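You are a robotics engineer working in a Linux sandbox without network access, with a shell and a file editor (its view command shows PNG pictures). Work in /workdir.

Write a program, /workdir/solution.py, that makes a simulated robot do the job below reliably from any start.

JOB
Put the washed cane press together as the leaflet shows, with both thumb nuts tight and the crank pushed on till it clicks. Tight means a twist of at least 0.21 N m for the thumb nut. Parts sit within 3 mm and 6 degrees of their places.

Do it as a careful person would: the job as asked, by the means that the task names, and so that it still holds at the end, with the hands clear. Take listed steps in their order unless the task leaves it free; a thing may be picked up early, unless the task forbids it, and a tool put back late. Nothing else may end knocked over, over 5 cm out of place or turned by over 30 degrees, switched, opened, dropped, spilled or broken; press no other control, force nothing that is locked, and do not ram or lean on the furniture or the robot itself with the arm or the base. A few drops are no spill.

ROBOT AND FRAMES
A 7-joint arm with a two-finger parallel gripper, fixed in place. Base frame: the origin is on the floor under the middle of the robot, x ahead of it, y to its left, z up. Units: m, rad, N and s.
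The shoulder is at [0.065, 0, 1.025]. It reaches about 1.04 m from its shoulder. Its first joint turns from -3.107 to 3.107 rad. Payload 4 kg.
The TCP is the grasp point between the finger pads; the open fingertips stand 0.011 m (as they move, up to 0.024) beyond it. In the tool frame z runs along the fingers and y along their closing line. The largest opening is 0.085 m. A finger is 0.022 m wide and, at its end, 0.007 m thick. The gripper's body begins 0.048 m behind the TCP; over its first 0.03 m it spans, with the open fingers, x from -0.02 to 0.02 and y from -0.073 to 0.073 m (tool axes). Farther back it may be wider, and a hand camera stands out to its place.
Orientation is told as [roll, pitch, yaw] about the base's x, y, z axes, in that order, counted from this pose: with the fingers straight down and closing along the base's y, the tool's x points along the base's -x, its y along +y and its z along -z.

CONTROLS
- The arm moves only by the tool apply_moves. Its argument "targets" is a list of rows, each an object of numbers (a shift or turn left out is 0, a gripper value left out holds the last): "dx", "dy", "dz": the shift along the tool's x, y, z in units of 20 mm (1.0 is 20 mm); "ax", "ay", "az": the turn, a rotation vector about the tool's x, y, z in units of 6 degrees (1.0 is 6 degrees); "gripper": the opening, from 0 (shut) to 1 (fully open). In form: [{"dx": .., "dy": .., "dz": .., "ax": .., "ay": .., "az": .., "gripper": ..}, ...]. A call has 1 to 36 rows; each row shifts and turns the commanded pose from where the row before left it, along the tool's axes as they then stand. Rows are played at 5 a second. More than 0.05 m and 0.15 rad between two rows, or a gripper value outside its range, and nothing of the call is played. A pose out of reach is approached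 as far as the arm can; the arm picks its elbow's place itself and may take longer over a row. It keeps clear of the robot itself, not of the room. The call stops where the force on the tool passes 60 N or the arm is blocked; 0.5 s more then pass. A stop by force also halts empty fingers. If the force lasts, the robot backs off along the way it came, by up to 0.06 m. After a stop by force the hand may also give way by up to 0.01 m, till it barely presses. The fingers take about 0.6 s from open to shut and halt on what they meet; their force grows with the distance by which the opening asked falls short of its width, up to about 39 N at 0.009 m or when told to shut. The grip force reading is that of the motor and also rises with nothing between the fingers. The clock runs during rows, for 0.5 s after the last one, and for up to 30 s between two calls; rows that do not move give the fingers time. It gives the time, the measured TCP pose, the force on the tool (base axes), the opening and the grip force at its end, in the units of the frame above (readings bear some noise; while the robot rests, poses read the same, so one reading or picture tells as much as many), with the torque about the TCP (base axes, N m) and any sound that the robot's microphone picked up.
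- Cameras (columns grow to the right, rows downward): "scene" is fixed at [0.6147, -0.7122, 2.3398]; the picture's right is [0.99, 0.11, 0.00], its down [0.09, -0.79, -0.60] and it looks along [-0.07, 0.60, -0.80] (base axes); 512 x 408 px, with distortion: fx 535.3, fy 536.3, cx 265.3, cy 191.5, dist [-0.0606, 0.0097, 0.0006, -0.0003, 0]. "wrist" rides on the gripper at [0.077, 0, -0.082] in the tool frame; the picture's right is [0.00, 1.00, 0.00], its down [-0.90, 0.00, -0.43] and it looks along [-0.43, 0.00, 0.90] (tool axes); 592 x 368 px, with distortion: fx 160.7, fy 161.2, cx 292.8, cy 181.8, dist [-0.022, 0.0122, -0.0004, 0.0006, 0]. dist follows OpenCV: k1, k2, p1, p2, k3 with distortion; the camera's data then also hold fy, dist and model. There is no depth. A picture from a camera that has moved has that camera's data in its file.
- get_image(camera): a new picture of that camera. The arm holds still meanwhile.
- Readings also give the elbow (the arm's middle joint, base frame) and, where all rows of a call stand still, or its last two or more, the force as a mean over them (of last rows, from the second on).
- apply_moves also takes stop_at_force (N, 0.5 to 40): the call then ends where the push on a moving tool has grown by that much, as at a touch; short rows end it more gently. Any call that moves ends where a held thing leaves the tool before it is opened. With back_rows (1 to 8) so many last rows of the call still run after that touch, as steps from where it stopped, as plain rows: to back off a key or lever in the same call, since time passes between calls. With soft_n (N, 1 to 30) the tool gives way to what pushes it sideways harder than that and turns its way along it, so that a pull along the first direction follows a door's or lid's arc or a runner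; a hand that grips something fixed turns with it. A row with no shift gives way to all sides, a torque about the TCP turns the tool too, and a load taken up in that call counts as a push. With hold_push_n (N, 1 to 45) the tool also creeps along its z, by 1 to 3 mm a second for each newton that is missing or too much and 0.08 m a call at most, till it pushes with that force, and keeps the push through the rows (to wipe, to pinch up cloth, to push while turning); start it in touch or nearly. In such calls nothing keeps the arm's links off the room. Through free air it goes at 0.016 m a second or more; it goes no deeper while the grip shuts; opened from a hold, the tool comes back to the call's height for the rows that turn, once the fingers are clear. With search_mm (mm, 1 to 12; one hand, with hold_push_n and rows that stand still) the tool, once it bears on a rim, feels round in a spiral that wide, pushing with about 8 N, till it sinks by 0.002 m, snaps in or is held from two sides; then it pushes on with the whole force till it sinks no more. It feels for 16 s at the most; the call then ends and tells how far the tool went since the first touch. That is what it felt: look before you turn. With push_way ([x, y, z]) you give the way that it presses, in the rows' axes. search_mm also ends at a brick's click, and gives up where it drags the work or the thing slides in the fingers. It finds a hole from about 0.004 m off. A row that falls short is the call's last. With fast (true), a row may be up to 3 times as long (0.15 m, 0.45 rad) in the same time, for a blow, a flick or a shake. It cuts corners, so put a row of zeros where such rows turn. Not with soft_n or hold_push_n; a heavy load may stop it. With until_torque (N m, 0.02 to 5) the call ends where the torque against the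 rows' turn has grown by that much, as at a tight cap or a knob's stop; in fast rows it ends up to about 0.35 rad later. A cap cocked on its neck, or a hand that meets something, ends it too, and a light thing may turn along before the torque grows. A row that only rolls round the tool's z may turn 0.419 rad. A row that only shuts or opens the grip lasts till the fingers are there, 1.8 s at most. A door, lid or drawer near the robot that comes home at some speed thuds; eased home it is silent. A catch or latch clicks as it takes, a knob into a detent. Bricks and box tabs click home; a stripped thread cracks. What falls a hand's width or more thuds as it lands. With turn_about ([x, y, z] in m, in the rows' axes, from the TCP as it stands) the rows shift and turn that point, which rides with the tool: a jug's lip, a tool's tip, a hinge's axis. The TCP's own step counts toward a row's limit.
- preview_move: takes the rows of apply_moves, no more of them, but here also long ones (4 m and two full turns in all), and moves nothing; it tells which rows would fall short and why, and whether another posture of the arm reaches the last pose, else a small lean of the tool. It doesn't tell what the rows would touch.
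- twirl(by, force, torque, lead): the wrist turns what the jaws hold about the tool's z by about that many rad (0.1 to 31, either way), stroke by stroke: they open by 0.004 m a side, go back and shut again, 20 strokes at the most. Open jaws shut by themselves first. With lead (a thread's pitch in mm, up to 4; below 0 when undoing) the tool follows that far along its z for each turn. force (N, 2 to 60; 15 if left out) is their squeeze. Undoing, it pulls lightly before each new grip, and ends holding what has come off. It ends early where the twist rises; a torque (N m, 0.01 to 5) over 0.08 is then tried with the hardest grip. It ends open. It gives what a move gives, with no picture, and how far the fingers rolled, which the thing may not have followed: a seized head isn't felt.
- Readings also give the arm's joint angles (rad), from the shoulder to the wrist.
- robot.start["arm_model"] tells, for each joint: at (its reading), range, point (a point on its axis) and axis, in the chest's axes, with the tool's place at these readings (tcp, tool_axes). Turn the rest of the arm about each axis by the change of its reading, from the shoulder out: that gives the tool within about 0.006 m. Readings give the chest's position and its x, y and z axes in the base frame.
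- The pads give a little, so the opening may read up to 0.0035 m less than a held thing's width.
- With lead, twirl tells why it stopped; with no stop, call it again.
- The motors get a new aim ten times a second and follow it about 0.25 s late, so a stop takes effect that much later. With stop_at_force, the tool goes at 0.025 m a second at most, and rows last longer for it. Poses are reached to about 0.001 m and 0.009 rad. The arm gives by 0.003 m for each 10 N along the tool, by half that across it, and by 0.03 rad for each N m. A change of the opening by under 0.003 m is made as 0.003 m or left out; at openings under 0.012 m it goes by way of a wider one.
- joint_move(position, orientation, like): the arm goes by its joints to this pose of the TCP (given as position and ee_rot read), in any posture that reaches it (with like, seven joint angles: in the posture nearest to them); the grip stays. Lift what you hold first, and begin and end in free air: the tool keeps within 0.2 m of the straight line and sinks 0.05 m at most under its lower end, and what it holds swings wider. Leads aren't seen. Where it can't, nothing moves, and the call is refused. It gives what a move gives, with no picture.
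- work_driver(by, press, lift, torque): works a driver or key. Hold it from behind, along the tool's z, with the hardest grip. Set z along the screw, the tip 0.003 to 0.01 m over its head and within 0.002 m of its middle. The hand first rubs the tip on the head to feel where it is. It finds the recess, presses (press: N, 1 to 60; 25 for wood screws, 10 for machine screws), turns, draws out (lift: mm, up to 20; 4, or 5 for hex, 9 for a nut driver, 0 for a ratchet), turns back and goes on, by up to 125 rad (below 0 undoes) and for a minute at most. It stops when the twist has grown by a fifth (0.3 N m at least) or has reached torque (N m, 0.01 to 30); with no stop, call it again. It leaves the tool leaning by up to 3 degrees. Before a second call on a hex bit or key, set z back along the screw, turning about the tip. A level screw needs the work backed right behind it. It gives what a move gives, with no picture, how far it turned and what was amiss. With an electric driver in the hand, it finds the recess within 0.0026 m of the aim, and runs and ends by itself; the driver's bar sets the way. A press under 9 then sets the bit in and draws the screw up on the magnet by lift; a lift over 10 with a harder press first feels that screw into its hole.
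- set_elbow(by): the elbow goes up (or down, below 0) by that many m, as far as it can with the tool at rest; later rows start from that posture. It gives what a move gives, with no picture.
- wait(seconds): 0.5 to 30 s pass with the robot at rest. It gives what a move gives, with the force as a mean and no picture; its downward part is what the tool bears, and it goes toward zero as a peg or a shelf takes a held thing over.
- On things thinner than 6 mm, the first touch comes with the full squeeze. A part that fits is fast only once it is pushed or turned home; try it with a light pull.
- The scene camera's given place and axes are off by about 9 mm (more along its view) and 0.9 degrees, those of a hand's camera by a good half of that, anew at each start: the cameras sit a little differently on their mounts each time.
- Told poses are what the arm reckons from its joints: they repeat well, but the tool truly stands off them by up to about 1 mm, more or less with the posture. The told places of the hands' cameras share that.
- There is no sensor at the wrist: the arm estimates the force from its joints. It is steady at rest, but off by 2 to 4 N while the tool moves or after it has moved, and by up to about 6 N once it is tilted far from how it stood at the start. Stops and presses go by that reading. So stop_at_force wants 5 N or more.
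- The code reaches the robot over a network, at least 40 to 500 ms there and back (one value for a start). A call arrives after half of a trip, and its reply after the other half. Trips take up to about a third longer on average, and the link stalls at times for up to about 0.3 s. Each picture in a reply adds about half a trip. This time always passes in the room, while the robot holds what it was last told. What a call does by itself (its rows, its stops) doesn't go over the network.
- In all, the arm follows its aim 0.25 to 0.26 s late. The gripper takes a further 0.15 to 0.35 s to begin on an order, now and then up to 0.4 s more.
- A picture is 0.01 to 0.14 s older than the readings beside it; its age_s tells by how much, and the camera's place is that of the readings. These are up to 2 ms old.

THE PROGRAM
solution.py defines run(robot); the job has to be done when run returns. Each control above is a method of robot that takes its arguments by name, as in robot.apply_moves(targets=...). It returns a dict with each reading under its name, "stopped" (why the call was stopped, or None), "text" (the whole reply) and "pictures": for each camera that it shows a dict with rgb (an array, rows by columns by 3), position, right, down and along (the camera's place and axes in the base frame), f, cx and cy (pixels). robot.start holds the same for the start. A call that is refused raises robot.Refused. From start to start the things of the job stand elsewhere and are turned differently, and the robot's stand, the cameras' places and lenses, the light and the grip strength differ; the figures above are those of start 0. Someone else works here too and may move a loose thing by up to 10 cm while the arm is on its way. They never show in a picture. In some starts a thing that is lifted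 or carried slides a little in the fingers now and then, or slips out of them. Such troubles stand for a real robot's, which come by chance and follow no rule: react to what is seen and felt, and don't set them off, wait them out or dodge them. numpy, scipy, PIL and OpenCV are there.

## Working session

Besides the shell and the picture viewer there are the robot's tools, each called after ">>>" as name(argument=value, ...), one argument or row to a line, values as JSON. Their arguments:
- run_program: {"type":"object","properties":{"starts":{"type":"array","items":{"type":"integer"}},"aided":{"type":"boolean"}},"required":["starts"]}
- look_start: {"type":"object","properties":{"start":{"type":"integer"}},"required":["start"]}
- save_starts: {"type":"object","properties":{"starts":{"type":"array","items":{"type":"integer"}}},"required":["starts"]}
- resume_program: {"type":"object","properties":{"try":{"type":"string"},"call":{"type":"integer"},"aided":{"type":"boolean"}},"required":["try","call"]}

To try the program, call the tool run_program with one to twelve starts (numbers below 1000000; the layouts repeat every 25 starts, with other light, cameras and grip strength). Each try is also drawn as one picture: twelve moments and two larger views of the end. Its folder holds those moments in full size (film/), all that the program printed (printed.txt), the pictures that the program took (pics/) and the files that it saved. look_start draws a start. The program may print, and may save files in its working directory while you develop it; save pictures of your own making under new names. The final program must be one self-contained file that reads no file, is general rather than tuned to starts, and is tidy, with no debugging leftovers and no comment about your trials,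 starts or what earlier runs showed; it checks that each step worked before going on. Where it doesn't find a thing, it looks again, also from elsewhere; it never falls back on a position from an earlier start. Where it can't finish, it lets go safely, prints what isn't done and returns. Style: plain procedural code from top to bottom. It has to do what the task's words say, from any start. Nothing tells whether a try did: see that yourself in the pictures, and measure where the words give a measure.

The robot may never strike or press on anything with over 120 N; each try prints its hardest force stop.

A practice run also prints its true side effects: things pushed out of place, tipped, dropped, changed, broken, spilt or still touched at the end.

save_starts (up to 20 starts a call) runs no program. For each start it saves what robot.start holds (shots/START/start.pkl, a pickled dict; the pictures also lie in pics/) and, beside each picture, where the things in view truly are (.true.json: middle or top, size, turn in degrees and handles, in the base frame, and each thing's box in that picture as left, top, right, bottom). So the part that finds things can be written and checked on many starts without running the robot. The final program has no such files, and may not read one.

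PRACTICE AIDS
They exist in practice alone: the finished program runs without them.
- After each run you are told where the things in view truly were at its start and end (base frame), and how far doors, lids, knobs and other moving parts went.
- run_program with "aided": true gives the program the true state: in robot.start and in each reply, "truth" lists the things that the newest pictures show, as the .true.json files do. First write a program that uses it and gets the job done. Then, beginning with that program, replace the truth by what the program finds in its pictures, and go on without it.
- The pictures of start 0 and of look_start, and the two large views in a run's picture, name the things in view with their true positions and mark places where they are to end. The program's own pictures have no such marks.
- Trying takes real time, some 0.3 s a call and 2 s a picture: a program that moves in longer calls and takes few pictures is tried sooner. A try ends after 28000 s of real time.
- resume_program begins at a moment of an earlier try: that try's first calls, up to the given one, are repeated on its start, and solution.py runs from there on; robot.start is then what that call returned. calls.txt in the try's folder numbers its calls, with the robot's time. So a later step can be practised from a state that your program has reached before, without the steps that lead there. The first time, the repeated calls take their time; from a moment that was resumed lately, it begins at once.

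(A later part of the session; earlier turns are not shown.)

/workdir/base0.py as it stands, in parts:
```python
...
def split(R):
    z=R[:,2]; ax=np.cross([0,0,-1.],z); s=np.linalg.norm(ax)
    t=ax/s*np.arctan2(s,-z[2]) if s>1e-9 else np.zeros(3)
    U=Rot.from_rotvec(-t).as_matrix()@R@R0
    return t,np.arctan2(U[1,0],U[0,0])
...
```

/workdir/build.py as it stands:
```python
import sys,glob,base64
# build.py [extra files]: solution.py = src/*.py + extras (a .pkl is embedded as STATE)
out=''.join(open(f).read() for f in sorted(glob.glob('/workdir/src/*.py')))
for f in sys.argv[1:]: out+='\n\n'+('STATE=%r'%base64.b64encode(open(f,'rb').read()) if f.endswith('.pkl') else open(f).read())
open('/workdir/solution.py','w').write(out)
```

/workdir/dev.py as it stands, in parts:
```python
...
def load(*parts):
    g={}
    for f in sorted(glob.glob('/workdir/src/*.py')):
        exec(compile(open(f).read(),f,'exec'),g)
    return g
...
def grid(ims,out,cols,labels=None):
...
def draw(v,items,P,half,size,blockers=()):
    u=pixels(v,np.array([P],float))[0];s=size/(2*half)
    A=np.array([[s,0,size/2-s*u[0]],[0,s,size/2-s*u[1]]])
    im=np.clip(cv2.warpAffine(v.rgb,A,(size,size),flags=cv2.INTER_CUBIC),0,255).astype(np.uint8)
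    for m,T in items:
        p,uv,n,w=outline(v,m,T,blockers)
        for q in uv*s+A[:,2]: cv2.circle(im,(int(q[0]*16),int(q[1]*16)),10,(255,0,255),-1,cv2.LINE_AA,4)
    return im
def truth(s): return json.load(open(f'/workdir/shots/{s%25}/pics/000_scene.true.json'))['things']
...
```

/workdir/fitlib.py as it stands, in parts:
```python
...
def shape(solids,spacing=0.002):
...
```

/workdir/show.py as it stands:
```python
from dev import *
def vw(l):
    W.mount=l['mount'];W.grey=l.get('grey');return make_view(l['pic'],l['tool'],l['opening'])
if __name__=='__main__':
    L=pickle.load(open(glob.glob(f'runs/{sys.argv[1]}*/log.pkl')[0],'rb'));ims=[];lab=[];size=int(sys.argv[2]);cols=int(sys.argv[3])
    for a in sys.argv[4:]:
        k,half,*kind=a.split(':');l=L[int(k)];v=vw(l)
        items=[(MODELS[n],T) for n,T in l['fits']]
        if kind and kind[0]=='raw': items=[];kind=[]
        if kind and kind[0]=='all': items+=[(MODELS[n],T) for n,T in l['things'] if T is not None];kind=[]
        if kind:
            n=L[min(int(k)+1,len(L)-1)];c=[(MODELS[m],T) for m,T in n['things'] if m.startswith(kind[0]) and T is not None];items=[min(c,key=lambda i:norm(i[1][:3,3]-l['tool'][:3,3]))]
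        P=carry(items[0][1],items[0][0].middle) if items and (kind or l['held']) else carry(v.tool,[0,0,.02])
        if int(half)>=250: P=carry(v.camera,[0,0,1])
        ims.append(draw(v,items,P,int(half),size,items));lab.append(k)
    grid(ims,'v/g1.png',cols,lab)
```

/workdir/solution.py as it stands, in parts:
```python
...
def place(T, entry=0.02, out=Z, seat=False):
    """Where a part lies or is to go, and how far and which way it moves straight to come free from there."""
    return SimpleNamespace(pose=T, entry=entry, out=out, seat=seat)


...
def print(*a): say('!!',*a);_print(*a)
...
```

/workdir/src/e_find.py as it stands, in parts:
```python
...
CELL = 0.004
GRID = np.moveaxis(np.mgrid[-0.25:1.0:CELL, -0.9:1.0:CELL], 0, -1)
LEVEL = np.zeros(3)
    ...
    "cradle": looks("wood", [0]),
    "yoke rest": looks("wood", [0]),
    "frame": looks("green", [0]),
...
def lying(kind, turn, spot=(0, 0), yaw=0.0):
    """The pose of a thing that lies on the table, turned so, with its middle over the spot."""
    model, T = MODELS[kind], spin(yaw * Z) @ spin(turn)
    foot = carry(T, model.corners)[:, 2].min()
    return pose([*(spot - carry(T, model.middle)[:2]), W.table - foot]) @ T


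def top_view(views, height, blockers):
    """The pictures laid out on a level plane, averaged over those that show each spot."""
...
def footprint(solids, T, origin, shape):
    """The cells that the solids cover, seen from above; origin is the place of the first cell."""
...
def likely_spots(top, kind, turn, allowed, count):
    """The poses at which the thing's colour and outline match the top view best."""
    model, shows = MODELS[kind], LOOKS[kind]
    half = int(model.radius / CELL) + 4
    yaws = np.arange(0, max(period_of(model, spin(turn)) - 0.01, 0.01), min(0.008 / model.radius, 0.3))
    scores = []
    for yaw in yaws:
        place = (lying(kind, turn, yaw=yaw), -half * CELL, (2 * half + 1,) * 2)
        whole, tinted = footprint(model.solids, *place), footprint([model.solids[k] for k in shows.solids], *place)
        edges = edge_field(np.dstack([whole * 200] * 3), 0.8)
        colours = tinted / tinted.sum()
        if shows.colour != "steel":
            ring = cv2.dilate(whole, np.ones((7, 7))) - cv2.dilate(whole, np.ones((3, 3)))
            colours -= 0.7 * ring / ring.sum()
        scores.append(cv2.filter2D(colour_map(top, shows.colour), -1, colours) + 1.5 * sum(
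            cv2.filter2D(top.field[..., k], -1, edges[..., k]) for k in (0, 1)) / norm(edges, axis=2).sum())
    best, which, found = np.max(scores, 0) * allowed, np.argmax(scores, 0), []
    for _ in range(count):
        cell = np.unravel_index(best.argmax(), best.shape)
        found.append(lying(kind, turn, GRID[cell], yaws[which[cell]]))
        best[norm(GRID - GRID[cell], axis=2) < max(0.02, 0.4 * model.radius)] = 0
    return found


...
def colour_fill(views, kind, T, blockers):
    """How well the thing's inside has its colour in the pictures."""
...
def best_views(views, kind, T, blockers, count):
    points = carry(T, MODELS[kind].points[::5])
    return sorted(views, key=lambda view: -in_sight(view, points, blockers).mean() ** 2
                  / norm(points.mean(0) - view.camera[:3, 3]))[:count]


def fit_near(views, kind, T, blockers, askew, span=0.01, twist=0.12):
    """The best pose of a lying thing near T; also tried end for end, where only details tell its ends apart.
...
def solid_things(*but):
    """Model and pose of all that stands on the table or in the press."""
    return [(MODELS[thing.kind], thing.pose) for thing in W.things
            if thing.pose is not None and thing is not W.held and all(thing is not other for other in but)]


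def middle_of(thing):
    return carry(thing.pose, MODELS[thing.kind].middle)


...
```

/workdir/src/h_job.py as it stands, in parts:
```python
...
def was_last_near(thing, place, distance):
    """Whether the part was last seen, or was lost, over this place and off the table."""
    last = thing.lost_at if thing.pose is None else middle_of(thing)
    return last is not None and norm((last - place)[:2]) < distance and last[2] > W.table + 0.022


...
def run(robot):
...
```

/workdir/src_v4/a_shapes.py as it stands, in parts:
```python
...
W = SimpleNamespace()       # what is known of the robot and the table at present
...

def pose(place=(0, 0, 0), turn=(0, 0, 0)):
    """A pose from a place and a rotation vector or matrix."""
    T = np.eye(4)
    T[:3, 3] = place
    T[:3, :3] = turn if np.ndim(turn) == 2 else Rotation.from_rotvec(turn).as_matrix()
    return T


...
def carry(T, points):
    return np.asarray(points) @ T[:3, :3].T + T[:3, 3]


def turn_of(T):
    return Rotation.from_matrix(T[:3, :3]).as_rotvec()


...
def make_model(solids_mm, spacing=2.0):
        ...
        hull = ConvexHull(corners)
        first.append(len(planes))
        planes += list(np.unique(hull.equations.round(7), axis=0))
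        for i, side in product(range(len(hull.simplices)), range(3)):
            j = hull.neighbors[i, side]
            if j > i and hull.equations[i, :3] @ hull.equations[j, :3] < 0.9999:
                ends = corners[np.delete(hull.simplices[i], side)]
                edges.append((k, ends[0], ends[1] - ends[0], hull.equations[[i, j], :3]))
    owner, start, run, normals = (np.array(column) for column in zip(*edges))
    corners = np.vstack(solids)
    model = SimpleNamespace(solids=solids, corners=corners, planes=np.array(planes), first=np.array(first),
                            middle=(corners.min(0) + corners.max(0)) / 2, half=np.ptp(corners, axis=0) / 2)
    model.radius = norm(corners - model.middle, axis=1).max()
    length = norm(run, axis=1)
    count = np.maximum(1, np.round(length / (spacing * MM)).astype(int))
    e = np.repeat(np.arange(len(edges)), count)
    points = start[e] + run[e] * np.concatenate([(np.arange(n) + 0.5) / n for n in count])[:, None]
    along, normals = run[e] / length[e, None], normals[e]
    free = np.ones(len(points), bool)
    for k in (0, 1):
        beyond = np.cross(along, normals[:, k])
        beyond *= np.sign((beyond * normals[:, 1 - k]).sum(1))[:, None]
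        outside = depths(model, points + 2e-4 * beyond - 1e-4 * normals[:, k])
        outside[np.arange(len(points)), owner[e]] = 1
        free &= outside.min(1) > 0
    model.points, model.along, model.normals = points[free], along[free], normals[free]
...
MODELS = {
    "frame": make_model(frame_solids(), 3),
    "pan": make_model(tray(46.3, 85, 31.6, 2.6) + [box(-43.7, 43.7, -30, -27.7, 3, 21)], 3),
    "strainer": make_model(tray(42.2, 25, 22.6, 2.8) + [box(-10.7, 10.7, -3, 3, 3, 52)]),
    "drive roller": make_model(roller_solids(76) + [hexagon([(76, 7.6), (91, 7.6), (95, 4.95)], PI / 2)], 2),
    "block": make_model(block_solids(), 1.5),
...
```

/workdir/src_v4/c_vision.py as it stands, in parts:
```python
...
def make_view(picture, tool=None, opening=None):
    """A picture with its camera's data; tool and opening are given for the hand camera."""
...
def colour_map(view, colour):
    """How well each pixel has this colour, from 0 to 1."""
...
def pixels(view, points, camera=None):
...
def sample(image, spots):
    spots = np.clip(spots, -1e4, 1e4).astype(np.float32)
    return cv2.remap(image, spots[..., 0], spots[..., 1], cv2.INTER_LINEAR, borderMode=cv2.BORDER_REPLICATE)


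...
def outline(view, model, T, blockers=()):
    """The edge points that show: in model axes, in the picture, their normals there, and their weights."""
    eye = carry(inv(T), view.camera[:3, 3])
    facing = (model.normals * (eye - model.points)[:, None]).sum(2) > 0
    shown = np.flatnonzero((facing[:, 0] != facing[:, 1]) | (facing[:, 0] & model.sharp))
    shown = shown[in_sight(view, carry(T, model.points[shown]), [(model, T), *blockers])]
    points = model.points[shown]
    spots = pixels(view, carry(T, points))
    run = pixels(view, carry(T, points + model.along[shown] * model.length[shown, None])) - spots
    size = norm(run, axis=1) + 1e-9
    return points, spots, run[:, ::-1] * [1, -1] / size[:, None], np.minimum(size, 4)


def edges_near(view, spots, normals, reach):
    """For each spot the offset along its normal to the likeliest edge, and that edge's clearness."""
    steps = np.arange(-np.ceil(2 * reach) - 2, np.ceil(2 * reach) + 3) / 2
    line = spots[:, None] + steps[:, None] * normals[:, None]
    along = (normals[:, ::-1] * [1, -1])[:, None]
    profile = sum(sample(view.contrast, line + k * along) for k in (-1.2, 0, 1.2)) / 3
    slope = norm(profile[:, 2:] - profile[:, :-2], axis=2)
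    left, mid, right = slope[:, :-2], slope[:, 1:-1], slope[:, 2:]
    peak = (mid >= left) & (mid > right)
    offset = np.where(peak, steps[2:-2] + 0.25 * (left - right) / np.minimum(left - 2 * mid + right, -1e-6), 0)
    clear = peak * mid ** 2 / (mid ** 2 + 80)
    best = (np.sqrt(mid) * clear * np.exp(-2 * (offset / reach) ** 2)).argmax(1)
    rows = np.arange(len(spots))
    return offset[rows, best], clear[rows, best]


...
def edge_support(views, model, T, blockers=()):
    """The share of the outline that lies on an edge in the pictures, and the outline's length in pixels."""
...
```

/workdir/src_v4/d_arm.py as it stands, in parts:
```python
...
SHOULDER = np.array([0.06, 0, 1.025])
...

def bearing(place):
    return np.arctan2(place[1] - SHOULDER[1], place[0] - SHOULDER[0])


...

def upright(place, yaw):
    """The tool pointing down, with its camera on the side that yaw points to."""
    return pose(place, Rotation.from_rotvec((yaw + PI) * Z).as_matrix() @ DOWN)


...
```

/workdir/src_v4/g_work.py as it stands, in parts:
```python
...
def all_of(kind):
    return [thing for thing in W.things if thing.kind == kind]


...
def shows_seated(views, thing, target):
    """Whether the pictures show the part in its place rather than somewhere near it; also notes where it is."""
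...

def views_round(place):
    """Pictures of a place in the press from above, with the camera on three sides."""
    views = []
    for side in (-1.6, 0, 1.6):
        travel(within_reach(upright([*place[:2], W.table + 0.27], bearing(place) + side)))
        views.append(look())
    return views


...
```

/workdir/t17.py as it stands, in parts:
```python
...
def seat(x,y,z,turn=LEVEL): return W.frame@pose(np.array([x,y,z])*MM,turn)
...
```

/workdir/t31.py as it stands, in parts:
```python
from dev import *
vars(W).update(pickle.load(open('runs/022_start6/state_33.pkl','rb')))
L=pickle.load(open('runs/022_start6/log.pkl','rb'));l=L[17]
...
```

```bash
cd /workdir && cat src/h_job.py; cat dbg.py
```

```text
# ---------------------------------------------------------------- the leaflet's steps

DRIVE_AXIS, YOKE_TOP, NUT_START, SHAFT_END, HUB_HOME = 115, 206, 213, 95, 76.5
NUT_TORQUE, NUT_PITCH, NUT_CLEAR, STROKE = 0.32, 1.25, 0.042, 3.0


def seats_at(x, y, z, turns, entry, out=Z):
    """The seats at a place in the frame (mm) for these turns of the part."""
    return [place(W.frame @ pose(np.array([x, y, z]) * MM, turn), entry * MM, W.frame[:3, :3] @ out, True) for turn in turns]


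def seats_of(kind, number):
    either_way = (LEVEL, PI * Z)
    rolls = (0, 0.2, -0.2, 0.35, -0.35)
    if kind == "pan":
        return seats_at(0, -29.6, 12, [LEVEL], 190)
    if kind == "strainer":
        pan = carry(inv(W.frame) @ all_of("pan")[0].pose, [0, -0.0562, 0]) / MM
        return seats_at(pan[0], pan[1], 16, either_way, 30)
    if kind == "drive roller":
        return seats_at(0, 0, DRIVE_AXIS, [roll * X for roll in rolls], 92)
    if kind == "block":
        x = 55 * (1 - 2 * number)
        return seats_at(x, 0, 123, either_way, 76) + seats_at(x, 0, 160, (PI * X, PI * Y), 76)
    if kind == "pressure roller":
        return seats_at(0, 0, 168, [(spin(end) @ spin(roll * X))[:3, :3] for end in either_way for roll in rolls], 39)
    if kind == "yoke":
        return seats_at(0, 0, 198.5, either_way, 26)
    if kind == "nut":
        return seats_at(*STUDS[number], NUT_START, [k * PI / 6 * Z for k in range(12)], STUD_TOP - NUT_START)
    roll = see_shaft()
    return seats_at(HUB_HOME, 0, DRIVE_AXIS, [(roll + k * PI / 3) * X for k in range(6)], SHAFT_END - HUB_HOME + 3, X)


def see_shaft():
    """How the hexagon on the drive roller's end is turned, from a corner that points to the back."""
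    model = make_model([hexagon([(76, 7.6), (91, 7.6), (95, 4.95)], 0)], 1)
    travel(beside_shaft(125, 125))
    set_fingers(FULL_OPEN)
    views = [look()]
    go(beside_shaft(115, 115, 0.55))
    views.append(look())
    rolls = np.radians(np.arange(-30, 30, 2))
    fits = [refine(views, model, W.frame @ pose(DRIVE_AXIS * MM * Z, roll * X), [0.001, 0.0007, 0.0005, 0, 0, 0],
                   reaches=(2, 1.5, 1.5), axes=W.frame[:3, :3]) for roll in rolls]
    support = np.array([edge_support(views, model, T)[0] for T in fits])
    return np.angle(np.exp(6j * rolls) @ (support - support.min()) ** 4) / 6


def tighten(nut):
    """Runs a nut that sits on its stud down to the yoke and tightens it; tells whether the torque was reached.
    The wrist is wound back before each stroke, so that it stays well inside its range."""
    foot, lowest = nut.pose[:3, 3].copy(), W.table + YOKE_TOP * MM

    def over(roll, lift=0.0):
        return upright(foot + (tip_of(0.032) + 0.002 + lift) * Z, bearing(foot) + roll)

    go(backed_off(W.tool, 0.035), 0.01)
    travel(over(0, 0.03))
    set_fingers(NUT_CLEAR)
    go(over(STROKE / 2, 0.03))
    settle(over(STROKE / 2, 0.03))
    if not play(line(W.tool, over(STROKE / 2), 0.003), stop_at_force=10):
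        raise Setback("the fingers met something over the nut")
    for _ in range(22):
        reply = note(W.robot.twirl(by=STROKE, force=15, torque=NUT_TORQUE, lead=NUT_PITCH))
        foot[2] = max(foot[2] - NUT_PITCH * MM * reply["fingers rolled"] / (2 * PI), lowest)
        set_fingers(NUT_CLEAR)
        if reply["stopped"]:
            break
        move(line(W.tool, over(0), 0.01) + line(over(0), over(STROKE / 2), 0.01))
    nut.pose = pose(foot, nut.pose[:3, :3])
    go(backed_off(W.tool, 0.035), 0.01)
    return "torque asked" in str(reply["stopped"])


def push_on(goal):
    """Slides the crank's hub onto the shaft and pushes till it clicks."""
    travel(within_reach(pose((goal.entry + 0.015) * goal.out) @ goal.pose @ inv(W.in_hand)))
    W.clicked = False
    for _ in range(3):
        target = aim(goal, goal.entry)
        press(-goal.out, 8, search_mm=4)
        if W.clicked or short_of(target, goal.out) < 0.011:
            for force in (14, 20, 26):
                if not W.clicked:
                    press(-goal.out, force, 5)
            press(-goal.out, 1, 5)
            return
        go(pose((goal.entry - short_of(target, goal.out)) * goal.out) @ W.tool, 0.005)
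    raise Setback("the crank doesn't go onto the shaft")


def beside_shaft(x, z, lean=0.3):
    """A tool pose on the crank side (mm in the frame), leaning clear of the press, with the camera outside."""
    return W.frame @ pose([x * MM, 0, z * MM], lean * Y) @ upright([0, 0, 0], 0)


def see_crank(crank):
    """How far the crank's hub stands off its place on the shaft, and by what angle the crank is off hanging
    straight down; None if it isn't on the shaft."""
    view, model, blockers = look(), MODELS["crank"], solid_things(crank)
    hanging = W.frame @ pose([HUB_HOME * MM, 0, DRIVE_AXIS * MM], -PI / 2 * X)
    starts = [hanging @ spin(a * X) for a in np.radians(np.arange(-180, 180, 3))]
    T = best_fit([view], model, starts, np.outer(np.arange(-0.002, 0.016, 0.001), hanging[:3, 0]),
                 [0.003, 0.0005, 0.0005, 0.05, 0.005, 0.005], blockers, axes=W.frame[:3, :3], about=hanging[:3, 3])
    crank.pose, crank.lost_at = T if likeness([view], "crank", T, blockers) > 0.25 else None, hanging[:3, 3]
    return None if crank.pose is None else ((inv(hanging) @ T)[0, 3], turn_of(inv(hanging) @ T)[0])


def push_home(standoff):
    """Pushes the hub on with the shut fingertips."""
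    set_fingers(0)
    start = beside_shaft(HUB_HOME + 28 + 20 + standoff / MM, DRIVE_AXIS + 12)
    go(start, 0.01)
    for force in (12, 22, 32, 42):
        if force == 12 or not W.clicked:
            press(-W.frame[:3, 0], force, 10)
    go(start, 0.01)


def set_straight(crank, beyond):
    """Brings the handle to the lowest point, or this far beyond, between the fingers without squeezing it."""
    down = pose(beyond * W.frame[:3, 1]) @ beside_shaft(HUB_HOME + 76, DRIVE_AXIS - 82 + 12)
    if posture(down) is not None and clearance(hand_model(FULL_OPEN), way_up(down, W.table + 0.2), solid_things(crank)) > 0.003:
        set_fingers(FULL_OPEN)
        go(pose(0.06 * Z) @ down)
        if play(line(W.tool, down, 0.01), stop_at_force=10):
            set_fingers(0.027)
            set_fingers(0.05)
        go(pose(0.06 * Z) @ down)


def fit_crank(crank):
    """Puts the crank on, unless it already hangs there; tells whether it has clicked home."""
    outside = beside_shaft(HUB_HOME + 65, DRIVE_AXIS + 45)
    seen = None
    if was_last_near(crank, outside[:3, 3], 0.08):
        travel(outside)
        seen = see_crank(crank)
    if seen is None:
        push_on(fetch(crank, seats_of("crank", 0)))
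        let_go()
        go(W.tool @ pose(-0.04 * Z), 0.01)
        seen = see_crank(crank)
    if seen is not None and (seen[0] > 0.0025 or not W.clicked):
        travel(outside)
        push_home(seen[0])
        go(outside)
        set_fingers(0.05)
        seen = see_crank(crank)
    for beyond in (0.001, 0.0035, 0.001):
        if seen is not None and abs(seen[1]) > 0.045:
            travel(outside)
            set_straight(crank, -np.sign(seen[1]) * beyond)
            go(outside)
            seen = see_crank(crank)
    return seen is not None and seen[0] < (0.003 if W.clicked else 0.0015)


def make_room(thing):
    """Lays the nearest other part aside, if there is one in the fingers' way."""
    def distance(other):
        return gap(MODELS[other.kind], other.pose, MODELS[thing.kind], thing.pose)

    others = [other for other in loose_things() if other is not thing and other.kind in PINCHES and other.pose is not None]
    if thing.pose is not None and others and min(map(distance, others)) < 0.03:
        nearest = min(others, key=distance)
        goal = take(nearest, [place(spot.pose, seat=True) for spot in parking_places(nearest)])
        park(place(goal.pose))


def fetch(thing, seats):
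    """Takes the part in a grip that can bring it to a seat, putting it down for a new grip where need be."""
    for _ in range(4):
        goal = take(thing, seats)
        if goal.seat:
            return goal
        park(goal)
    raise Setback(f"there is no good grip on the {thing.kind}")


def was_last_near(thing, place, distance):
    """Whether the part was last seen, or was lost, over this place and off the table."""
    last = thing.lost_at if thing.pose is None else middle_of(thing)
    return last is not None and norm((last - place)[:2]) < distance and last[2] > W.table + 0.022


def is_there_already(thing, seat):
    """Whether a part that was left or lost over its place is in it after all; a nut may be at any height on its stud."""
    middle = carry(seat.pose, MODELS[thing.kind].middle)
    if not was_last_near(thing, middle, 0.02):
        return False
    views = views_round(middle)
    return any(shows_seated(views, thing, pose(-depth * Z) @ seat.pose) for depth in ((0, 0.0035, 0.007) if thing.kind == "nut" else (0,)))


def fit_part(thing, number):
    """Brings one part into its place; tells whether it sits there."""
    if thing.kind == "crank":
        return fit_crank(thing)
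    seats = seats_of(thing.kind, number)
    target = seats[0].pose
    if not is_there_already(thing, seats[0]):
        target = put(fetch(thing, seats))
        let_go()
    if thing.kind == "nut":
        return tighten(thing) and is_seated(thing, pose((YOKE_TOP - NUT_START) * MM * Z) @ target)
    go(backed_off(W.tool, 0.035), 0.01)
    return is_seated(thing, target)


def set_down():
    """Puts the held part on a free stretch of the table: flat if the grip allows, else as it hangs."""
    grip = present_grip()
    for turns in (None, [(W.tool @ W.in_hand)[:3, :3]]):
        for spot in sorted(parking_places(W.held, turns), key=lambda spot: strain(spot.pose @ grip.pose))[:12]:
            if strain(spot.pose @ grip.pose) < np.inf and way_gap(spot, grip, W.held.kind, solid_things()) > -0.002:
                park(spot)
                return


def recover():
    """After a setback: leaves the hand empty, open and above everything."""
    knocks = W.knocks
    for _ in range(3):
        try:
            if W.held:
                set_down()
            elif W.grip and W.opening < W.grip.opening - 0.003:
                set_fingers(W.grip.opening)
            move(free_way_up(backed_off(W.tool, 0.02), W.table + 0.3))
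            return
        except (Setback, W.robot.Refused) as trouble:
            print("Setback:", trouble)
            if W.knocks > knocks:
                return


def do_step(kind, number):
    """One step of the leaflet, tried afresh after a setback; tells whether it is done."""
    things = sorted((thing for thing in all_of(kind) if not thing.fixed), key=lambda thing: thing.pose is None)
    blocked = None
    for _ in range(12):
        thing = things[0]
        try:
            if blocked:
                make_room(blocked)
                blocked = None
            if fit_part(thing, number):
                thing.fixed = True
                return True
            print(f"Setback: the {kind} doesn't sit in its place")
        except (Setback, W.robot.Refused) as trouble:
            print("Setback:", trouble)
            recover()
            blocked = thing if isinstance(trouble, NoWay) and not blocked else None
        if W.knocks > 1 or W.held:
            break
    return False


STEPS = (("pan", 0), ("strainer", 0), ("drive roller", 0), ("block", 0), ("block", 1), ("pressure roller", 0),
         ("yoke", 0), ("nut", 0), ("nut", 1), ("crank", 0))


def run(robot):
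    W.robot, W.mount, W.grey, W.table = robot, CAMERA_MOUNT, None, USUAL_TABLE
    W.held, W.grip, W.clicked, W.knocks = None, None, False, 0
    W.things = [SimpleNamespace(kind=kind, pose=None, fixed=kind not in LOOSE_KINDS, askew=False, lost_at=None)
                for kind in ("frame", "leaflet") + LOOSE_KINDS]
    note(robot.start)
    left = list(STEPS)
    try:
        survey()
        while left and do_step(*left[0]):
            left.pop(0)
    except (Setback, robot.Refused) as trouble:
        print("Setback:", trouble)
    recover()
    print("Not done: " + ", ".join(kind for kind, _ in left) if left else "The press is put together.")
import pickle,copy,base64
np.set_printoptions(suppress=True)
LOG=[];OUT=[]
NAME={'yoke':'top yoke','strainer':'pulp strainer','crank':'press crank','pan':'juice pan','block':'bearing block','nut':'thumb nut','cradle':'roller cradle'}
def say(*a): OUT.append(' '.join(map(str,a)))
_print=print
def print(*a): say('!!',*a);_print(*a)
class Spy:
    def __init__(s,r): s.r=r;s.start=r.start;s.Refused=r.Refused;s.n=0;s.truth=None;s.loud=False
    def __getattr__(s,name):
        def call(**k):
            s.n+=1
            try: r=getattr(s.r,name)(**k)
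            except s.Refused as e:
                s.n-=1;say('!! refused',name,e,np.round(W.reply['joint angles'],2),np.round(k.get('like',0),2));raise
            if name=='get_image':
                s.pic=r['pictures'][k['camera']];s.truth=r.get('truth')
            if r['stopped'] or name in('twirl',) or 'heard' in r or 'hold_push_n' in k or s.loud:
                say('  #%d'%s.n,name,{a:b for a,b in k.items() if a not in('targets','like','push_way','position','orientation')},(r['stopped'] or '')[:70],r['force'],{a:b for a,b in r.items() if a not in s.start and a not in('truth','mean force') and not a.startswith(('joints allow','stopped in'))})
            return r
        return call
def wrap(name):
    def deco(f):
        old=globals()[name];globals()[name]=lambda *a,**k:f(old,*a,**k)
    return deco
@wrap('look')
def _(old):
    v=old();v.k=len(LOG)
    LOG.append(dict(n=W.robot.n,pic=W.robot.pic,tool=W.tool,opening=W.opening,truth=W.robot.truth,fits=[],mount=W.mount,grey=W.grey,frame=getattr(W,'frame',None),
        things=[(t.kind,t.pose) for t in W.things if t is not W.held],held=(W.held.kind,W.in_hand) if W.held else None))
    return v
def f6(T): return str((T[:3,3]*1e3).round(1).tolist())+str(np.degrees(turn_of(T)).round(1).tolist())
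def err(kind,T):
    ts=[t for t in W.robot.truth or [] if t['name']==NAME.get(kind,kind)]
    if not ts or T is None: return '-'
    c=carry(T,MODELS[kind].middle);t=min(ts,key=lambda t:norm(t['centre']-c))
    return 'err%s tilt %s'%(((c-t['centre'])@W.frame[:3,:3]*1e3).round(1).tolist(),t['tilt'])
@wrap('see_held')
def _(old,view,*a):
    before=W.in_hand;g=W.gripped;r=old(view,*a);LOG[view.k]['fits'].append((W.held.kind,view.tool@W.in_hand));m=MODELS[W.held.kind].middle
    say('  held[%d] #%d %.2f %s'%(view.k,W.robot.n,r,'moved' if g is W.gripped else 'WIDE'),((carry(W.in_hand,m)-carry(before,m))*1e3).round(1).tolist(),np.degrees(turn_of(W.in_hand@inv(before))).round(1).tolist(),'open %.1f'%(W.opening*1e3),err(W.held.kind,view.tool@W.in_hand));return r
@wrap('see_frame')
def _(old,view):
    r=old(view);LOG[view.k]['fits'].append(('frame',r))
    if apart(r,W.frame)[0]>.0015: say('  frame[%d]'%view.k,f6(inv(W.frame)@r))
    return r
@wrap('plan_move')
def _(old,thing,goals):
    r=old(thing,goals)
    say('  plan',thing.kind,None if r is None else ((r[0].point*1e3).round().tolist(),r[0].closing.round(1).tolist(),'lean %.0f/%.0f'%(np.degrees(lean_of(thing.pose@r[0].pose)),np.degrees(lean_of(r[1].pose@r[0].pose))),r[1].seat,f6(inv(W.frame)@r[1].pose)));return r
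@wrap('see_shaft')
def _(old):
    r=old();say('  shaft roll %.1f'%np.degrees(r));return r
@wrap('search')
def _(old,views,things,strayed,near=None):
    old(views,things,strayed,near);say('  search',[getattr(v,'k',None) for v in views],near is not None,[(t.kind[:6]+'*'*t.askew,float(round(t.score,2))) for t in things])
@wrap('close_in')
def _(old,thing,grip):
    k=len(LOG);r=old(thing,grip);say('  close_in[%d..%d]'%(k,len(LOG)-1),r,err(thing.kind,thing.pose));return r
@wrap('has_moved')
def _(old,view,thing):
    r=old(view,thing)
    if r: say('  moved[%d]'%view.k,thing.kind,err(thing.kind,thing.pose))
    return r
@wrap('put')
def _(old,goal):
    r=old(goal);say('  put',f6(inv(r)@W.tool@W.in_hand));return r
@wrap('shows_seated')
def _(old,views,thing,target):
    r=old(views,thing,target)
    if thing.pose is None: say('  seated[%d]'%views[-1].k,r,'0.0 none');return r
    for v in views: LOG[v.k]['fits'].append((thing.kind,thing.pose))
    say('  seated[%d]'%views[-1].k,r,'%.2f'%edge_support(views,MODELS[thing.kind],thing.pose,solid_things(thing))[0],f6(inv(target)@thing.pose),err(thing.kind,thing.pose));return r
@wrap('see_crank')
def _(old,thing):
    r=old(thing)
    if r is None: say('  crank[%d] none'%(len(LOG)-1));return r
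    LOG[-1]['fits'].append((thing.kind,thing.pose));say('  crank[%d] %.1f mm %.1f deg'%(len(LOG)-1,r[0]*1e3,np.degrees(r[1])),err(thing.kind,thing.pose));return r
@wrap('do_step')
def _(old,kind,number):
    state(kind);return old(kind,number)
def state(tag):
    d={k:v for k,v in vars(W).items() if k not in('robot','reply')}
    pickle.dump(d,open(f'state_{W.robot.n}.pkl','wb'));say('==',tag,W.robot.n,'t',W.reply['t'])
def tell(name):
    for t in W.robot.truth or []:
        if name in t['name']: say('  TRUTH',t['name'],(carry(inv(W.frame),t['centre'])*1e3).round(1),round(t['yaw']-np.degrees(turn_of(W.frame)[2])),t['tilt'],t['foot_top_z'])
def restore(robot,n):
    vars(W).update(pickle.loads(base64.b64decode(STATE)));W.robot=Spy(robot);W.robot.n=n;note(robot.start)
    W.knocks=0;W.grey=getattr(W,'grey',None)
    for t in W.things: t.lost_at=getattr(t,'lost_at',None);t.askew=getattr(t,'askew',False)
def dump(): pickle.dump(LOG,open('log.pkl','wb'));open('log.txt','w').write('\n'.join(OUT)+'\n')
@wrap('run')
def _(old,robot):
    try:
        old(Spy(robot));state('end')
    finally: dump()
```

```bash
cd /workdir && python build.py && cat > t45.py <<'E'
import ast,collections
src=open('solution.py').read();t=ast.parse(src)
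defs={}
for n in t.body:
    if isinstance(n,(ast.FunctionDef,ast.ClassDef)): defs[n.name]=n.lineno
    elif isinstance(n,ast.Assign):
        for x in ast.walk(n):
            if isinstance(x,ast.Name) and isinstance(x.ctx,ast.Store) and x.id.isupper(): defs[x.id]=n.lineno
    elif isinstance(n,(ast.Import,ast.ImportFrom)):
        for a in n.names: defs[a.asname or a.name]=n.lineno
use=collections.Counter(x.id for x in ast.walk(t) if isinstance(x,ast.Name) and isinstance(x.ctx,ast.Load))
print('unused globals',[d for d in defs if not use[d]])
for f in ast.walk(t):
    if isinstance(f,ast.FunctionDef):
        st={x.id for x in ast.walk(f) if isinstance(x,ast.Name) and isinstance(x.ctx,ast.Store)}|{a.arg for a in f.args.args}
        ld={x.id for x in ast.walk(f) if isinstance(x,ast.Name) and isinstance(x.ctx,ast.Load)}
        u=st-ld-{'_'}
        if u: print(f.name,'unused',u)
        sh=st&set(defs)
        if sh: print(f.name,'shadows',sh)
attrs_s=collections.Counter(x.attr for x in ast.walk(t) if isinstance(x,ast.Attribute) and isinstance(x.ctx,ast.Store))
attrs_l=collections.Counter(x.attr for x in ast.walk(t) if isinstance(x,ast.Attribute) and isinstance(x.ctx,ast.Load))
print('attrs never read',[a for a in attrs_s if not attrs_l[a]])
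print('long lines',[(i+1,len(l)) for i,l in enumerate(src.split('\n')) if len(l)>125])
print(len(src.split('\n')),'lines')
E
python t45.py; cat rep.py; cat t38.py
```

```text
unused globals []
pose shadows {'place'}
make_model shadows {'run'}
outline shadows {'run'}
edges_near shadows {'line'}
bearing shadows {'place'}
upright shadows {'place'}
likely_spots shadows {'place'}
views_round shadows {'place'}
was_last_near shadows {'place'}
attrs never read []
long lines [(569, 126), (702, 129), (759, 131), (793, 126), (1449, 128), (1519, 139)]
1606 lines
import sys,glob,re
import numpy as np
# exceptions-only view of the logs of a run
for f in sorted(glob.glob(f'/workdir/runs/{sys.argv[1]}*/log.txt')):
    print('##',f.split('/')[-2]);step='';shown=False
    for l in open(f):
        l=l.rstrip();bad=False
        if l.startswith('=='): step=l;shown=False;bad=l.startswith('== end');l='' if bad else l
        m=re.search(r'err\[(.*?)\]',l)
        if m and np.abs(eval('['+m[1]+']')).max()>2.2: bad=True
        if l.startswith('!!') or 'WIDE' in l or l.startswith('  moved') or l.startswith('  crank') or 'thud' in l or 'crack' in l: bad=True
        if l.startswith('  search'):
            sc=[float(x) for x in re.findall(r', (0\.\d+)\)',l)];bad=step!='' or min(sc[:10])<.45
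            l=re.sub(r"[(),']",'',l)
        if l.startswith('  plan') and ('None' in l or 'False' in l): bad=True
        if l.startswith(('  close_in','  seated')) and 'False' in l: bad=True
        if l.startswith('  held') and float(l.split()[2])<.42: bad=True
        if l.startswith('  seated') and float(l.split()[2])<.38: bad=True
        if l.startswith('  #'):
            if 'twirl' in l: bad=False if ('torque asked' in l or '}  [' in l) else True
            elif "'stop_at_force': 6" in l: bad=False
            elif step.startswith('== crank') and ("'snap'" in l or "'hold_push_n': 1}" in l): bad=False
            else: bad=True
        if bad:
            if not shown and step: print(step);shown=True
            if l: print(l[:200])
from dev import *
from show import vw
from multiprocessing import Pool
NAME={'yoke':'top yoke','strainer':'pulp strainer','crank':'press crank','pan':'juice pan','block':'bearing block','nut':'thumb nut','cradle':'roller cradle'}
def one(d):
    s=int(d.split('start')[-1]);f=sorted(glob.glob(d+'/state_*.pkl'),key=lambda f:int(f.split('_')[-1][:-4]))[0]
    vars(W).update(pickle.load(open(f,'rb')));
    L=pickle.load(open(d+'/log.pkl','rb'));n=int(f.split('_')[-1][:-4])
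    W.grey=None;views=[make_view(l['pic'],l['tool'],l['opening']) for l in L[1:] if l['n']<=n]
    for t in loose_things(): t.had,t.pose=t.pose,None
    learn_grey(views[:5]);[balance(v) for v in views]
    for t in loose_things(): t.pose=t.had
    t0=time.time();search(views,loose_things(),False);out=d+' %.0fs'%(time.time()-t0)
    for t in loose_things():
        if t.pose is None: out+=' %s NONE'%t.kind;continue
        ts=[q for q in truth(s) if q['name']==NAME.get(t.kind,t.kind)]
        if not ts: continue
        q=min(ts,key=lambda q:norm(q['centre']-middle_of(t)));e=norm(q['centre']-middle_of(t))*1e3
        if t.kind=='block' or e>4 or t.score<.42:
            dy=(np.degrees(np.arctan2(t.pose[1,0],t.pose[0,0]))-q['yaw']+90)%180-90
            out+=' | %s %.2f %.1fmm %.0f'%(t.kind,t.score,e,dy)
    return out
if __name__=='__main__':
    ds=[d for d in sorted(glob.glob('runs/0[12]*')) if glob.glob(d+'/state_3?.pkl') and glob.glob(d+'/log.pkl') and int(d[5:8])>=20]
    with Pool(2) as p:
        for o in p.imap(one,ds): print(o)
```

```bash
cd /workdir && cp -r src src_v5 && python - <<'E'
import re
def sub(f,a,b,n=1):
    s=open('src/'+f).read();assert s.count(a)>=1,(f,a);assert n==0 or s.count(a)==n,(f,a,s.count(a));open('src/'+f,'w').write(s.replace(a,b))
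sub('a_shapes.py','def pose(place=(0, 0, 0), turn=(0, 0, 0)):\n    """A pose from a place and a rotation vector or matrix."""\n    T = np.eye(4)\n    T[:3, 3] = place','def pose(point=(0, 0, 0), turn=(0, 0, 0)):\n    """A pose from a point and a rotation vector or matrix."""\n    T = np.eye(4)\n    T[:3, 3] = point')
sub('a_shapes.py','owner, start, run, normals','owner, start, stretch, normals')
sub('a_shapes.py','length = norm(run, axis=1)','length = norm(stretch, axis=1)')
sub('a_shapes.py','start[e] + run[e] *','start[e] + stretch[e] *')
sub('a_shapes.py','along, normals = run[e] /','along, normals = stretch[e] /')
sub('c_vision.py','    run = pixels(view, carry(T, points + model.along[shown] * model.length[shown, None])) - spots\n    size = norm(run, axis=1) + 1e-9\n    return points, spots, run[:, ::-1]','    stretch = pixels(view, carry(T, points + model.along[shown] * model.length[shown, None])) - spots\n    size = norm(stretch, axis=1) + 1e-9\n    return points, spots, stretch[:, ::-1]')
sub('c_vision.py','    line = spots[:, None] + steps','    across = spots[:, None] + steps')
sub('c_vision.py','sample(view.contrast, line + k * along)','sample(view.contrast, across + k * along)')
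sub('d_arm.py','def bearing(place):\n    return np.arctan2(place[1] - SHOULDER[1], place[0] - SHOULDER[0])','def bearing(point):\n    return np.arctan2(point[1] - SHOULDER[1], point[0] - SHOULDER[0])')
sub('d_arm.py','def upright(place, yaw):','def upright(point, yaw):')
sub('d_arm.py','return pose(place, Rotation','return pose(point, Rotation')
sub('e_find.py','        place = (lying(kind, turn, yaw=yaw), -half * CELL, (2 * half + 1,) * 2)\n        whole, tinted = footprint(model.solids, *place), footprint([model.solids[k] for k in shows.solids], *place)','        patch = (lying(kind, turn, yaw=yaw), -half * CELL, (2 * half + 1,) * 2)\n        whole, tinted = footprint(model.solids, *patch), footprint([model.solids[k] for k in shows.solids], *patch)')
sub('g_work.py','def views_round(place):','def views_round(point):')
sub('g_work.py','upright([*place[:2], W.table + 0.27], bearing(place) + side)','upright([*point[:2], W.table + 0.27], bearing(point) + side)')
sub('h_job.py','def was_last_near(thing, place, distance):\n    """Whether the part was last seen, or was lost, over this place and off the table."""','def was_last_near(thing, point, distance):\n    """Whether the part was last seen, or was lost, over this point and off the table."""')
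sub('h_job.py','norm((last - place)[:2])','norm((last - point)[:2])')
sub('h_job.py','''    return any(shows_seated(views, thing, pose(-depth * Z) @ seat.pose) for depth in ((0, 0.0035, 0.007) if thing.kind == "nut" else (0,)))''','''    sinks = (0, 0.0035, 0.007) if thing.kind == "nut" else (0,)
    return any(shows_seated(views, thing, pose(-sink * Z) @ seat.pose) for sink in sinks)''')
E
python build.py && python t45.py; for n in 569 702 759 793 1449; do sed -n ${n}p solution.py; done; grep -h "search" runs/034*/log.txt | cut -c1-330 | head -20
```

```text
unused globals ['run']
attrs never read []
long lines [(569, 126), (702, 129), (759, 131), (793, 126), (1449, 128)]
1607 lines
        if note(W.robot.joint_move(position=T[:3, 3].tolist(), orientation=angles.tolist(), like=joints.tolist()))["stopped"]:
    points = carry(T, np.vstack([0.2 * corners.mean(0) + 0.8 * mixer.dirichlet([1.5 / len(corners)] * len(corners), 60) @ corners
            if other.pose is not None and other is not W.held and (colours[0] == colours[1] if strayed else "wood" not in colours):
    return pinches + [SimpleNamespace(**{**vars(spot), "point": spot.point + 2 * (middle * MM - spot.point[2]) * Z, "way": Z})
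    if posture(down) is not None and clearance(hand_model(FULL_OPEN), way_up(down, W.table + 0.2), solid_things(crank)) > 0.003:
  search [1, 2, 3, 4, 5, 6, 7, 8, 9, 10] False [('yoke', 0.64), ('strain', 0.58), ('crank', 0.67), ('pan', 0.59), ('pressu', 0.57), ('drive ', 0.55), ('block', 0.7), ('block', 0.54), ('nut', 0.71), ('nut', 0.77), ('cradle', 0.61), ('yoke r', 0.72)]
  search [62, 63] True [('nut', 0.76)]
  #542 apply_moves {'hold_push_n': 8, 'search_mm': 4} stopped in row 3: it sank and bears again, or is held from two sides;  [-1.4, -0.1, -3.6] {'the tool went since the first touch': [-0.0024, 0.0013, -0.0003], 'heard': 'snap'}
  search [1, 2, 3, 4, 5, 6, 7, 8, 9, 10] False [('yoke', 0.68), ('strain', 0.59), ('crank', 0.69), ('pan', 0.61), ('pressu', 0.59), ('drive ', 0.57), ('block', 0.5), ('block', 0.49), ('nut', 0.6), ('nut', 0.6), ('cradle', 0.68), ('yoke r', 0.69)]
  search [34, 35] True [('block', 0.5)]
  search [68, 69] True [('yoke', 0.67)]
  #618 apply_moves {'hold_push_n': 8, 'search_mm': 4} stopped in row 3: it sank and bears again, or is held from two sides;  [0.5, -2.5, -2.7] {'the tool went since the first touch': [-0.0091, 0.0092, -0.0007], 'heard': 'snap'}
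  search [1, 2, 3, 4, 5, 6, 7, 8, 9, 10] False [('yoke', 0.67), ('strain', 0.57), ('crank', 0.68), ('pan', 0.54), ('pressu', 0.59), ('drive ', 0.46), ('block', 0.64), ('block', 0.49), ('nut', 0.65), ('nut', 0.62), ('cradle', 0.3), ('yoke r', 0.32)]
  search [64, 65] True [('yoke r', 0.72)]
  #361 apply_moves {'hold_push_n': 8, 'search_mm': 4} stopped in row 3: it sank and bears again, or is held from two sides;  [0.0, -0.3, 0.8] {'the tool went since the first touch': [-0.0006, 0.0002, -0.009]}
  #447 apply_moves {'hold_push_n': 8, 'search_mm': 4} stopped in row 3: it sank and bears again, or is held from two sides;  [1.4, 0.5, 0.1] {'the tool went since the first touch': [-0.0003, -0.0003, -0.0001]}
  #540 apply_moves {'hold_push_n': 8, 'search_mm': 4} stopped in row 3: it sank and bears again, or is held from two sides;  [1.1, 1.9, -4.2] {'the tool went since the first touch': [-0.0015, 0.0018, 0.0], 'heard': 'snap'}
  search [1, 2, 3, 4, 5, 6, 7, 8, 9, 10] False [('yoke', 0.62), ('strain', 0.48), ('crank', 0.59), ('pan', 0.53), ('pressu', 0.48), ('drive ', 0.37), ('block', 0.5), ('block', 0.52), ('nut', 0.66), ('nut', 0.61), ('cradle', 0.57), ('yoke r', 0.3)]
  search [13, 14] True [('pan', 0.42)]
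  #530 apply_moves {'hold_push_n': 8, 'search_mm': 4} stopped in row 3: it sank and bears again, or is held from two sides;  [-0.1, -1.1, -3.7] {'the tool went since the first touch': [0.0009, 0.0144, -0.0009], 'heard': 'snap'}
  search [1, 2, 3, 4, 5, 6, 7, 8, 9, 10] False [('yoke', 0.62), ('strain', 0.63), ('crank', 0.67), ('pan', 0.58), ('pressu', 0.33), ('drive ', 0.5), ('block', 0.57), ('block', 0.53), ('nut', 0.73), ('nut', 0.68), ('cradle', 0.52), ('yoke r', 0.67)]
  search [26, 27] True [('pressu', 0.56)]
  search [66, 67] True [('nut', 0.8)]
  search [71, 72] True [('nut', 0.81)]
  search [76, 77] True [('nut', 0.8)]
```

```bash
cd /workdir && ls runs | tail -20; ls runs/034*128 | head -30; sed -n 1,60p runs/034*128/log.txt | cut -c1-220 | grep -n -i "press\|search\|moved"; cat show.py; cat dev.py
```

```text
027_start117
028_start112
029_start112
030_start112
031_start112
032_start118
032_start119
032_start120
032_start121
032_start122
032_start123
033_start118
034_start124
034_start125
034_start126
034_start127
034_start128
034_start129
035_start129
036_start129
calls.txt
film
film.png
log.pkl
log.txt
pics
printed.txt
solution.py
state_113.pkl
state_165.pkl
state_202.pkl
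state_243.pkl
state_280.pkl
state_316.pkl
state_33.pkl
state_489.pkl
state_574.pkl
state_630.pkl
state_74.pkl
1:  search [1, 2, 3, 4, 5, 6, 7, 8, 9, 10] False [('yoke', 0.62), ('strain', 0.63), ('crank', 0.67), ('pan', 0.58), ('pressu', 0.33), ('drive ', 0.5), ('block', 0.57), ('block', 0.53), ('nut', 0.73), ('nut', 0.68), ('cradl
5:  held[13] #49 0.59 moved [-0.0, -0.4, 1.8] [-0.5, -0.2, 0.1] open 3.0 -
6:  held[14] #54 0.63 moved [0.0, 0.6, 0.9] [0.6, -0.2, 0.1] open 3.0 -
7:  held[15] #59 0.61 moved [0.1, -0.0, 0.1] [0.0, 0.1, 0.1] open 3.0 -
9:  held[16] #70 0.57 moved [0.4, -0.1, -0.8] [0.3, 0.2, 0.3] open 3.0 -
15:  held[20] #93 0.72 moved [0.0, -0.1, 0.3] [-0.1, -0.0, 0.1] open 5.9 -
16:  held[21] #98 0.75 moved [0.3, -0.1, -0.4] [0.1, 0.2, -0.1] open 5.9 -
17:  held[22] #103 0.76 moved [0.0, 0.0, -0.3] [-0.0, -0.2, -0.0] open 5.9 -
19:  held[23] #109 0.72 moved [-0.2, 0.1, 0.3] [-0.0, -0.6, 0.0] open 5.9 -
24:  moved[25] pressure roller -
25:  search [26, 27] True [('pressu', 0.56)]
29:  held[30] #143 0.63 moved [0.2, 0.1, -0.9] [-0.0, 0.1, 0.1] open 47.7 -
30:  held[31] #148 0.64 moved [0.0, -0.0, 1.6] [-0.0, -0.1, -0.1] open 47.7 -
31:  held[32] #153 0.65 moved [-0.0, -0.0, 0.0] [0.0, -0.0, -0.0] open 47.7 -
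33:  held[33] #161 0.62 moved [0.0, -0.0, -0.1] [-0.0, -0.3, 0.0] open 47.7 -
39:  held[37] #182 0.70 moved [-0.1, 0.1, 0.1] [0.0, -0.2, 0.0] open 22.9 -
40:  held[38] #187 0.72 moved [0.1, 0.1, -0.0] [-0.0, 0.3, -0.0] open 22.9 -
41:  held[39] #192 0.73 moved [-0.0, 0.0, -0.0] [-0.0, -0.1, -0.0] open 22.9 -
43:  held[40] #198 0.60 moved [-0.0, 0.5, 0.1] [-0.0, 0.0, 0.0] open 22.9 -
49:  held[44] #221 0.68 moved [-0.2, 0.1, -0.8] [-0.0, 0.1, 0.1] open 22.9 -
50:  held[45] #226 0.68 moved [0.1, 0.0, 0.2] [0.0, 0.0, -0.0] open 22.9 -
51:  held[46] #231 0.67 moved [0.0, -0.0, -0.1] [0.0, 0.1, 0.0] open 22.9 -
53:  held[47] #239 0.49 moved [-0.0, -0.2, -0.1] [-0.0, 0.0, 0.0] open 22.9 -
56:== pressure roller 243 t 446.5
57:  plan pressure roller ([0.0, 0.0, 0.0], [0.0, 1.0, 0.0], 'lean 6/6', True, '[0.0, 0.0, 168.0][0.0, -0.0, 180.0]')
59:  held[51] #259 0.62 moved [0.2, 0.1, -0.6] [-0.0, -1.0, 0.2] open 47.7 -
60:  held[52] #264 0.57 moved [0.0, -0.1, -0.4] [-0.0, 0.8, 0.0] open 47.7 -
from dev import *
def vw(l):
    W.mount=l['mount'];W.grey=l.get('grey');return make_view(l['pic'],l['tool'],l['opening'])
if __name__=='__main__':
    L=pickle.load(open(glob.glob(f'runs/{sys.argv[1]}*/log.pkl')[0],'rb'));ims=[];lab=[];size=int(sys.argv[2]);cols=int(sys.argv[3])
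    for a in sys.argv[4:]:
        k,half,*kind=a.split(':');l=L[int(k)];v=vw(l)
        items=[(MODELS[n],T) for n,T in l['fits']]
        if kind and kind[0]=='raw': items=[];kind=[]
        if kind and kind[0]=='all': items+=[(MODELS[n],T) for n,T in l['things'] if T is not None];kind=[]
        if kind:
            n=L[min(int(k)+1,len(L)-1)];c=[(MODELS[m],T) for m,T in n['things'] if m.startswith(kind[0]) and T is not None];items=[min(c,key=lambda i:norm(i[1][:3,3]-l['tool'][:3,3]))]
        P=carry(items[0][1],items[0][0].middle) if items and (kind or l['held']) else carry(v.tool,[0,0,.02])
        if int(half)>=250: P=carry(v.camera,[0,0,1])
        ims.append(draw(v,items,P,int(half),size,items));lab.append(k)
    grid(ims,'v/g1.png',cols,lab)
import pickle,json,glob,sys,time
import numpy as np, cv2
def load(*parts):
    g={}
    for f in sorted(glob.glob('/workdir/src/*.py')):
        exec(compile(open(f).read(),f,'exec'),g)
    return g
_g=load();globals().update({k:v for k,v in _g.items() if not k.startswith('__')})
def grid(ims,out,cols,labels=None):
    h=max(i.shape[0] for i in ims);w=max(i.shape[1] for i in ims)
    rows=(len(ims)+cols-1)//cols
    M=np.zeros((rows*h,cols*w,3),np.uint8)
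    for k,i in enumerate(ims):
        i=np.ascontiguousarray(np.clip(i,0,255).astype(np.uint8)[...,::-1])
        if labels: cv2.putText(i,str(labels[k]),(3,16),0,0.5,(255,0,255),2)
        M[k//cols*h:k//cols*h+i.shape[0],k%cols*w:k%cols*w+i.shape[1]]=i
    cv2.imwrite(out,M)
def draw(v,items,P,half,size,blockers=()):
    u=pixels(v,np.array([P],float))[0];s=size/(2*half)
    A=np.array([[s,0,size/2-s*u[0]],[0,s,size/2-s*u[1]]])
    im=np.clip(cv2.warpAffine(v.rgb,A,(size,size),flags=cv2.INTER_CUBIC),0,255).astype(np.uint8)
    for m,T in items:
        p,uv,n,w=outline(v,m,T,blockers)
        for q in uv*s+A[:,2]: cv2.circle(im,(int(q[0]*16),int(q[1]*16)),10,(255,0,255),-1,cv2.LINE_AA,4)
    return im
def truth(s): return json.load(open(f'/workdir/shots/{s%25}/pics/000_scene.true.json'))['things']
NOM=pose([.07688,0,-.0815],[-.3488,-.349,1.5428])
```

```bash
cd /workdir && cat > t46.py <<'E'
from dev import *
d='runs/034_start128';vars(W).update(pickle.load(open(d+'/state_33.pkl','rb')))
L=pickle.load(open(d+'/log.pkl','rb'));views=[make_view(l['pic'],l['tool'],l['opening']) for l in L[1:11]]
t=all_of('pressure roller')[0];print(middle_of(t),t.score)
for q in truth(128):
    if 'roller' in q['name']: print(q['name'],q['centre'],q['yaw'])
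q=[q for q in truth(128) if q['name']=='pressure roller'][0]
T=pose(q['centre'],np.radians(q['yaw'])*Z)
bl=solid_things(t);vs=best_views(views,t.kind,T,bl,4)
T=fit_near(vs,t.kind,T,bl,False);print('true score',edge_support(vs,MODELS[t.kind],T,bl),colour_fill(vs,t.kind,T,bl),T[:3,3])
ims=[draw(v,[(MODELS[t.kind],T),(MODELS[t.kind],t.pose)],T[:3,3],70,350) for v in vs]
bl=solid_things(*[o for o in W.things if o.kind in('pressure roller','drive roller','block','nut','cradle','yoke rest')])
top=top_view(views,W.table+.03,bl)
c=((T[:2,3]-GRID[0,0])/CELL).astype(int)
sl=(slice(max(c[0]-44,0),c[0]+44),slice(c[1]-44,c[1]+44))
ims+=[cv2.resize(top.balanced[sl]*150,(350,350)),cv2.resize(np.dstack([colour_map(top,'black')[sl]*255]*3),(350,350))]
for S in likely_spots(top,t.kind,LEVEL,np.ones(GRID.shape[:2]),8): print(S[:3,3].round(3),np.degrees(turn_of(S)[2]).round())
grid(ims,'v/g1.png',3)
E
python t46.py
```

```text
[0.74983334 0.24729753 0.77152339] 0.32712913939312815
drive roller [0.713, 0.156, 0.773] 118.0
pressure roller [0.747, 0.244, 0.773] 69.0
true score (np.float64(0.13913650186959237), np.float64(1105.935154887483)) 0.5810295982989098 [0.75820929 0.23392811 0.77188596]
[ 0.038 -0.348  0.764] 47.0
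[0.754 0.244 0.764] 134.0
[ 0.058 -0.328  0.764] 40.0
[ 0.246 -0.292  0.764] 60.0
[ 0.146 -0.332  0.764] 60.0
[-0.042  0.184  0.764] 40.0
[ 0.85  -0.416  0.764] 60.0
[ 0.206 -0.004  0.764] 80.0
```

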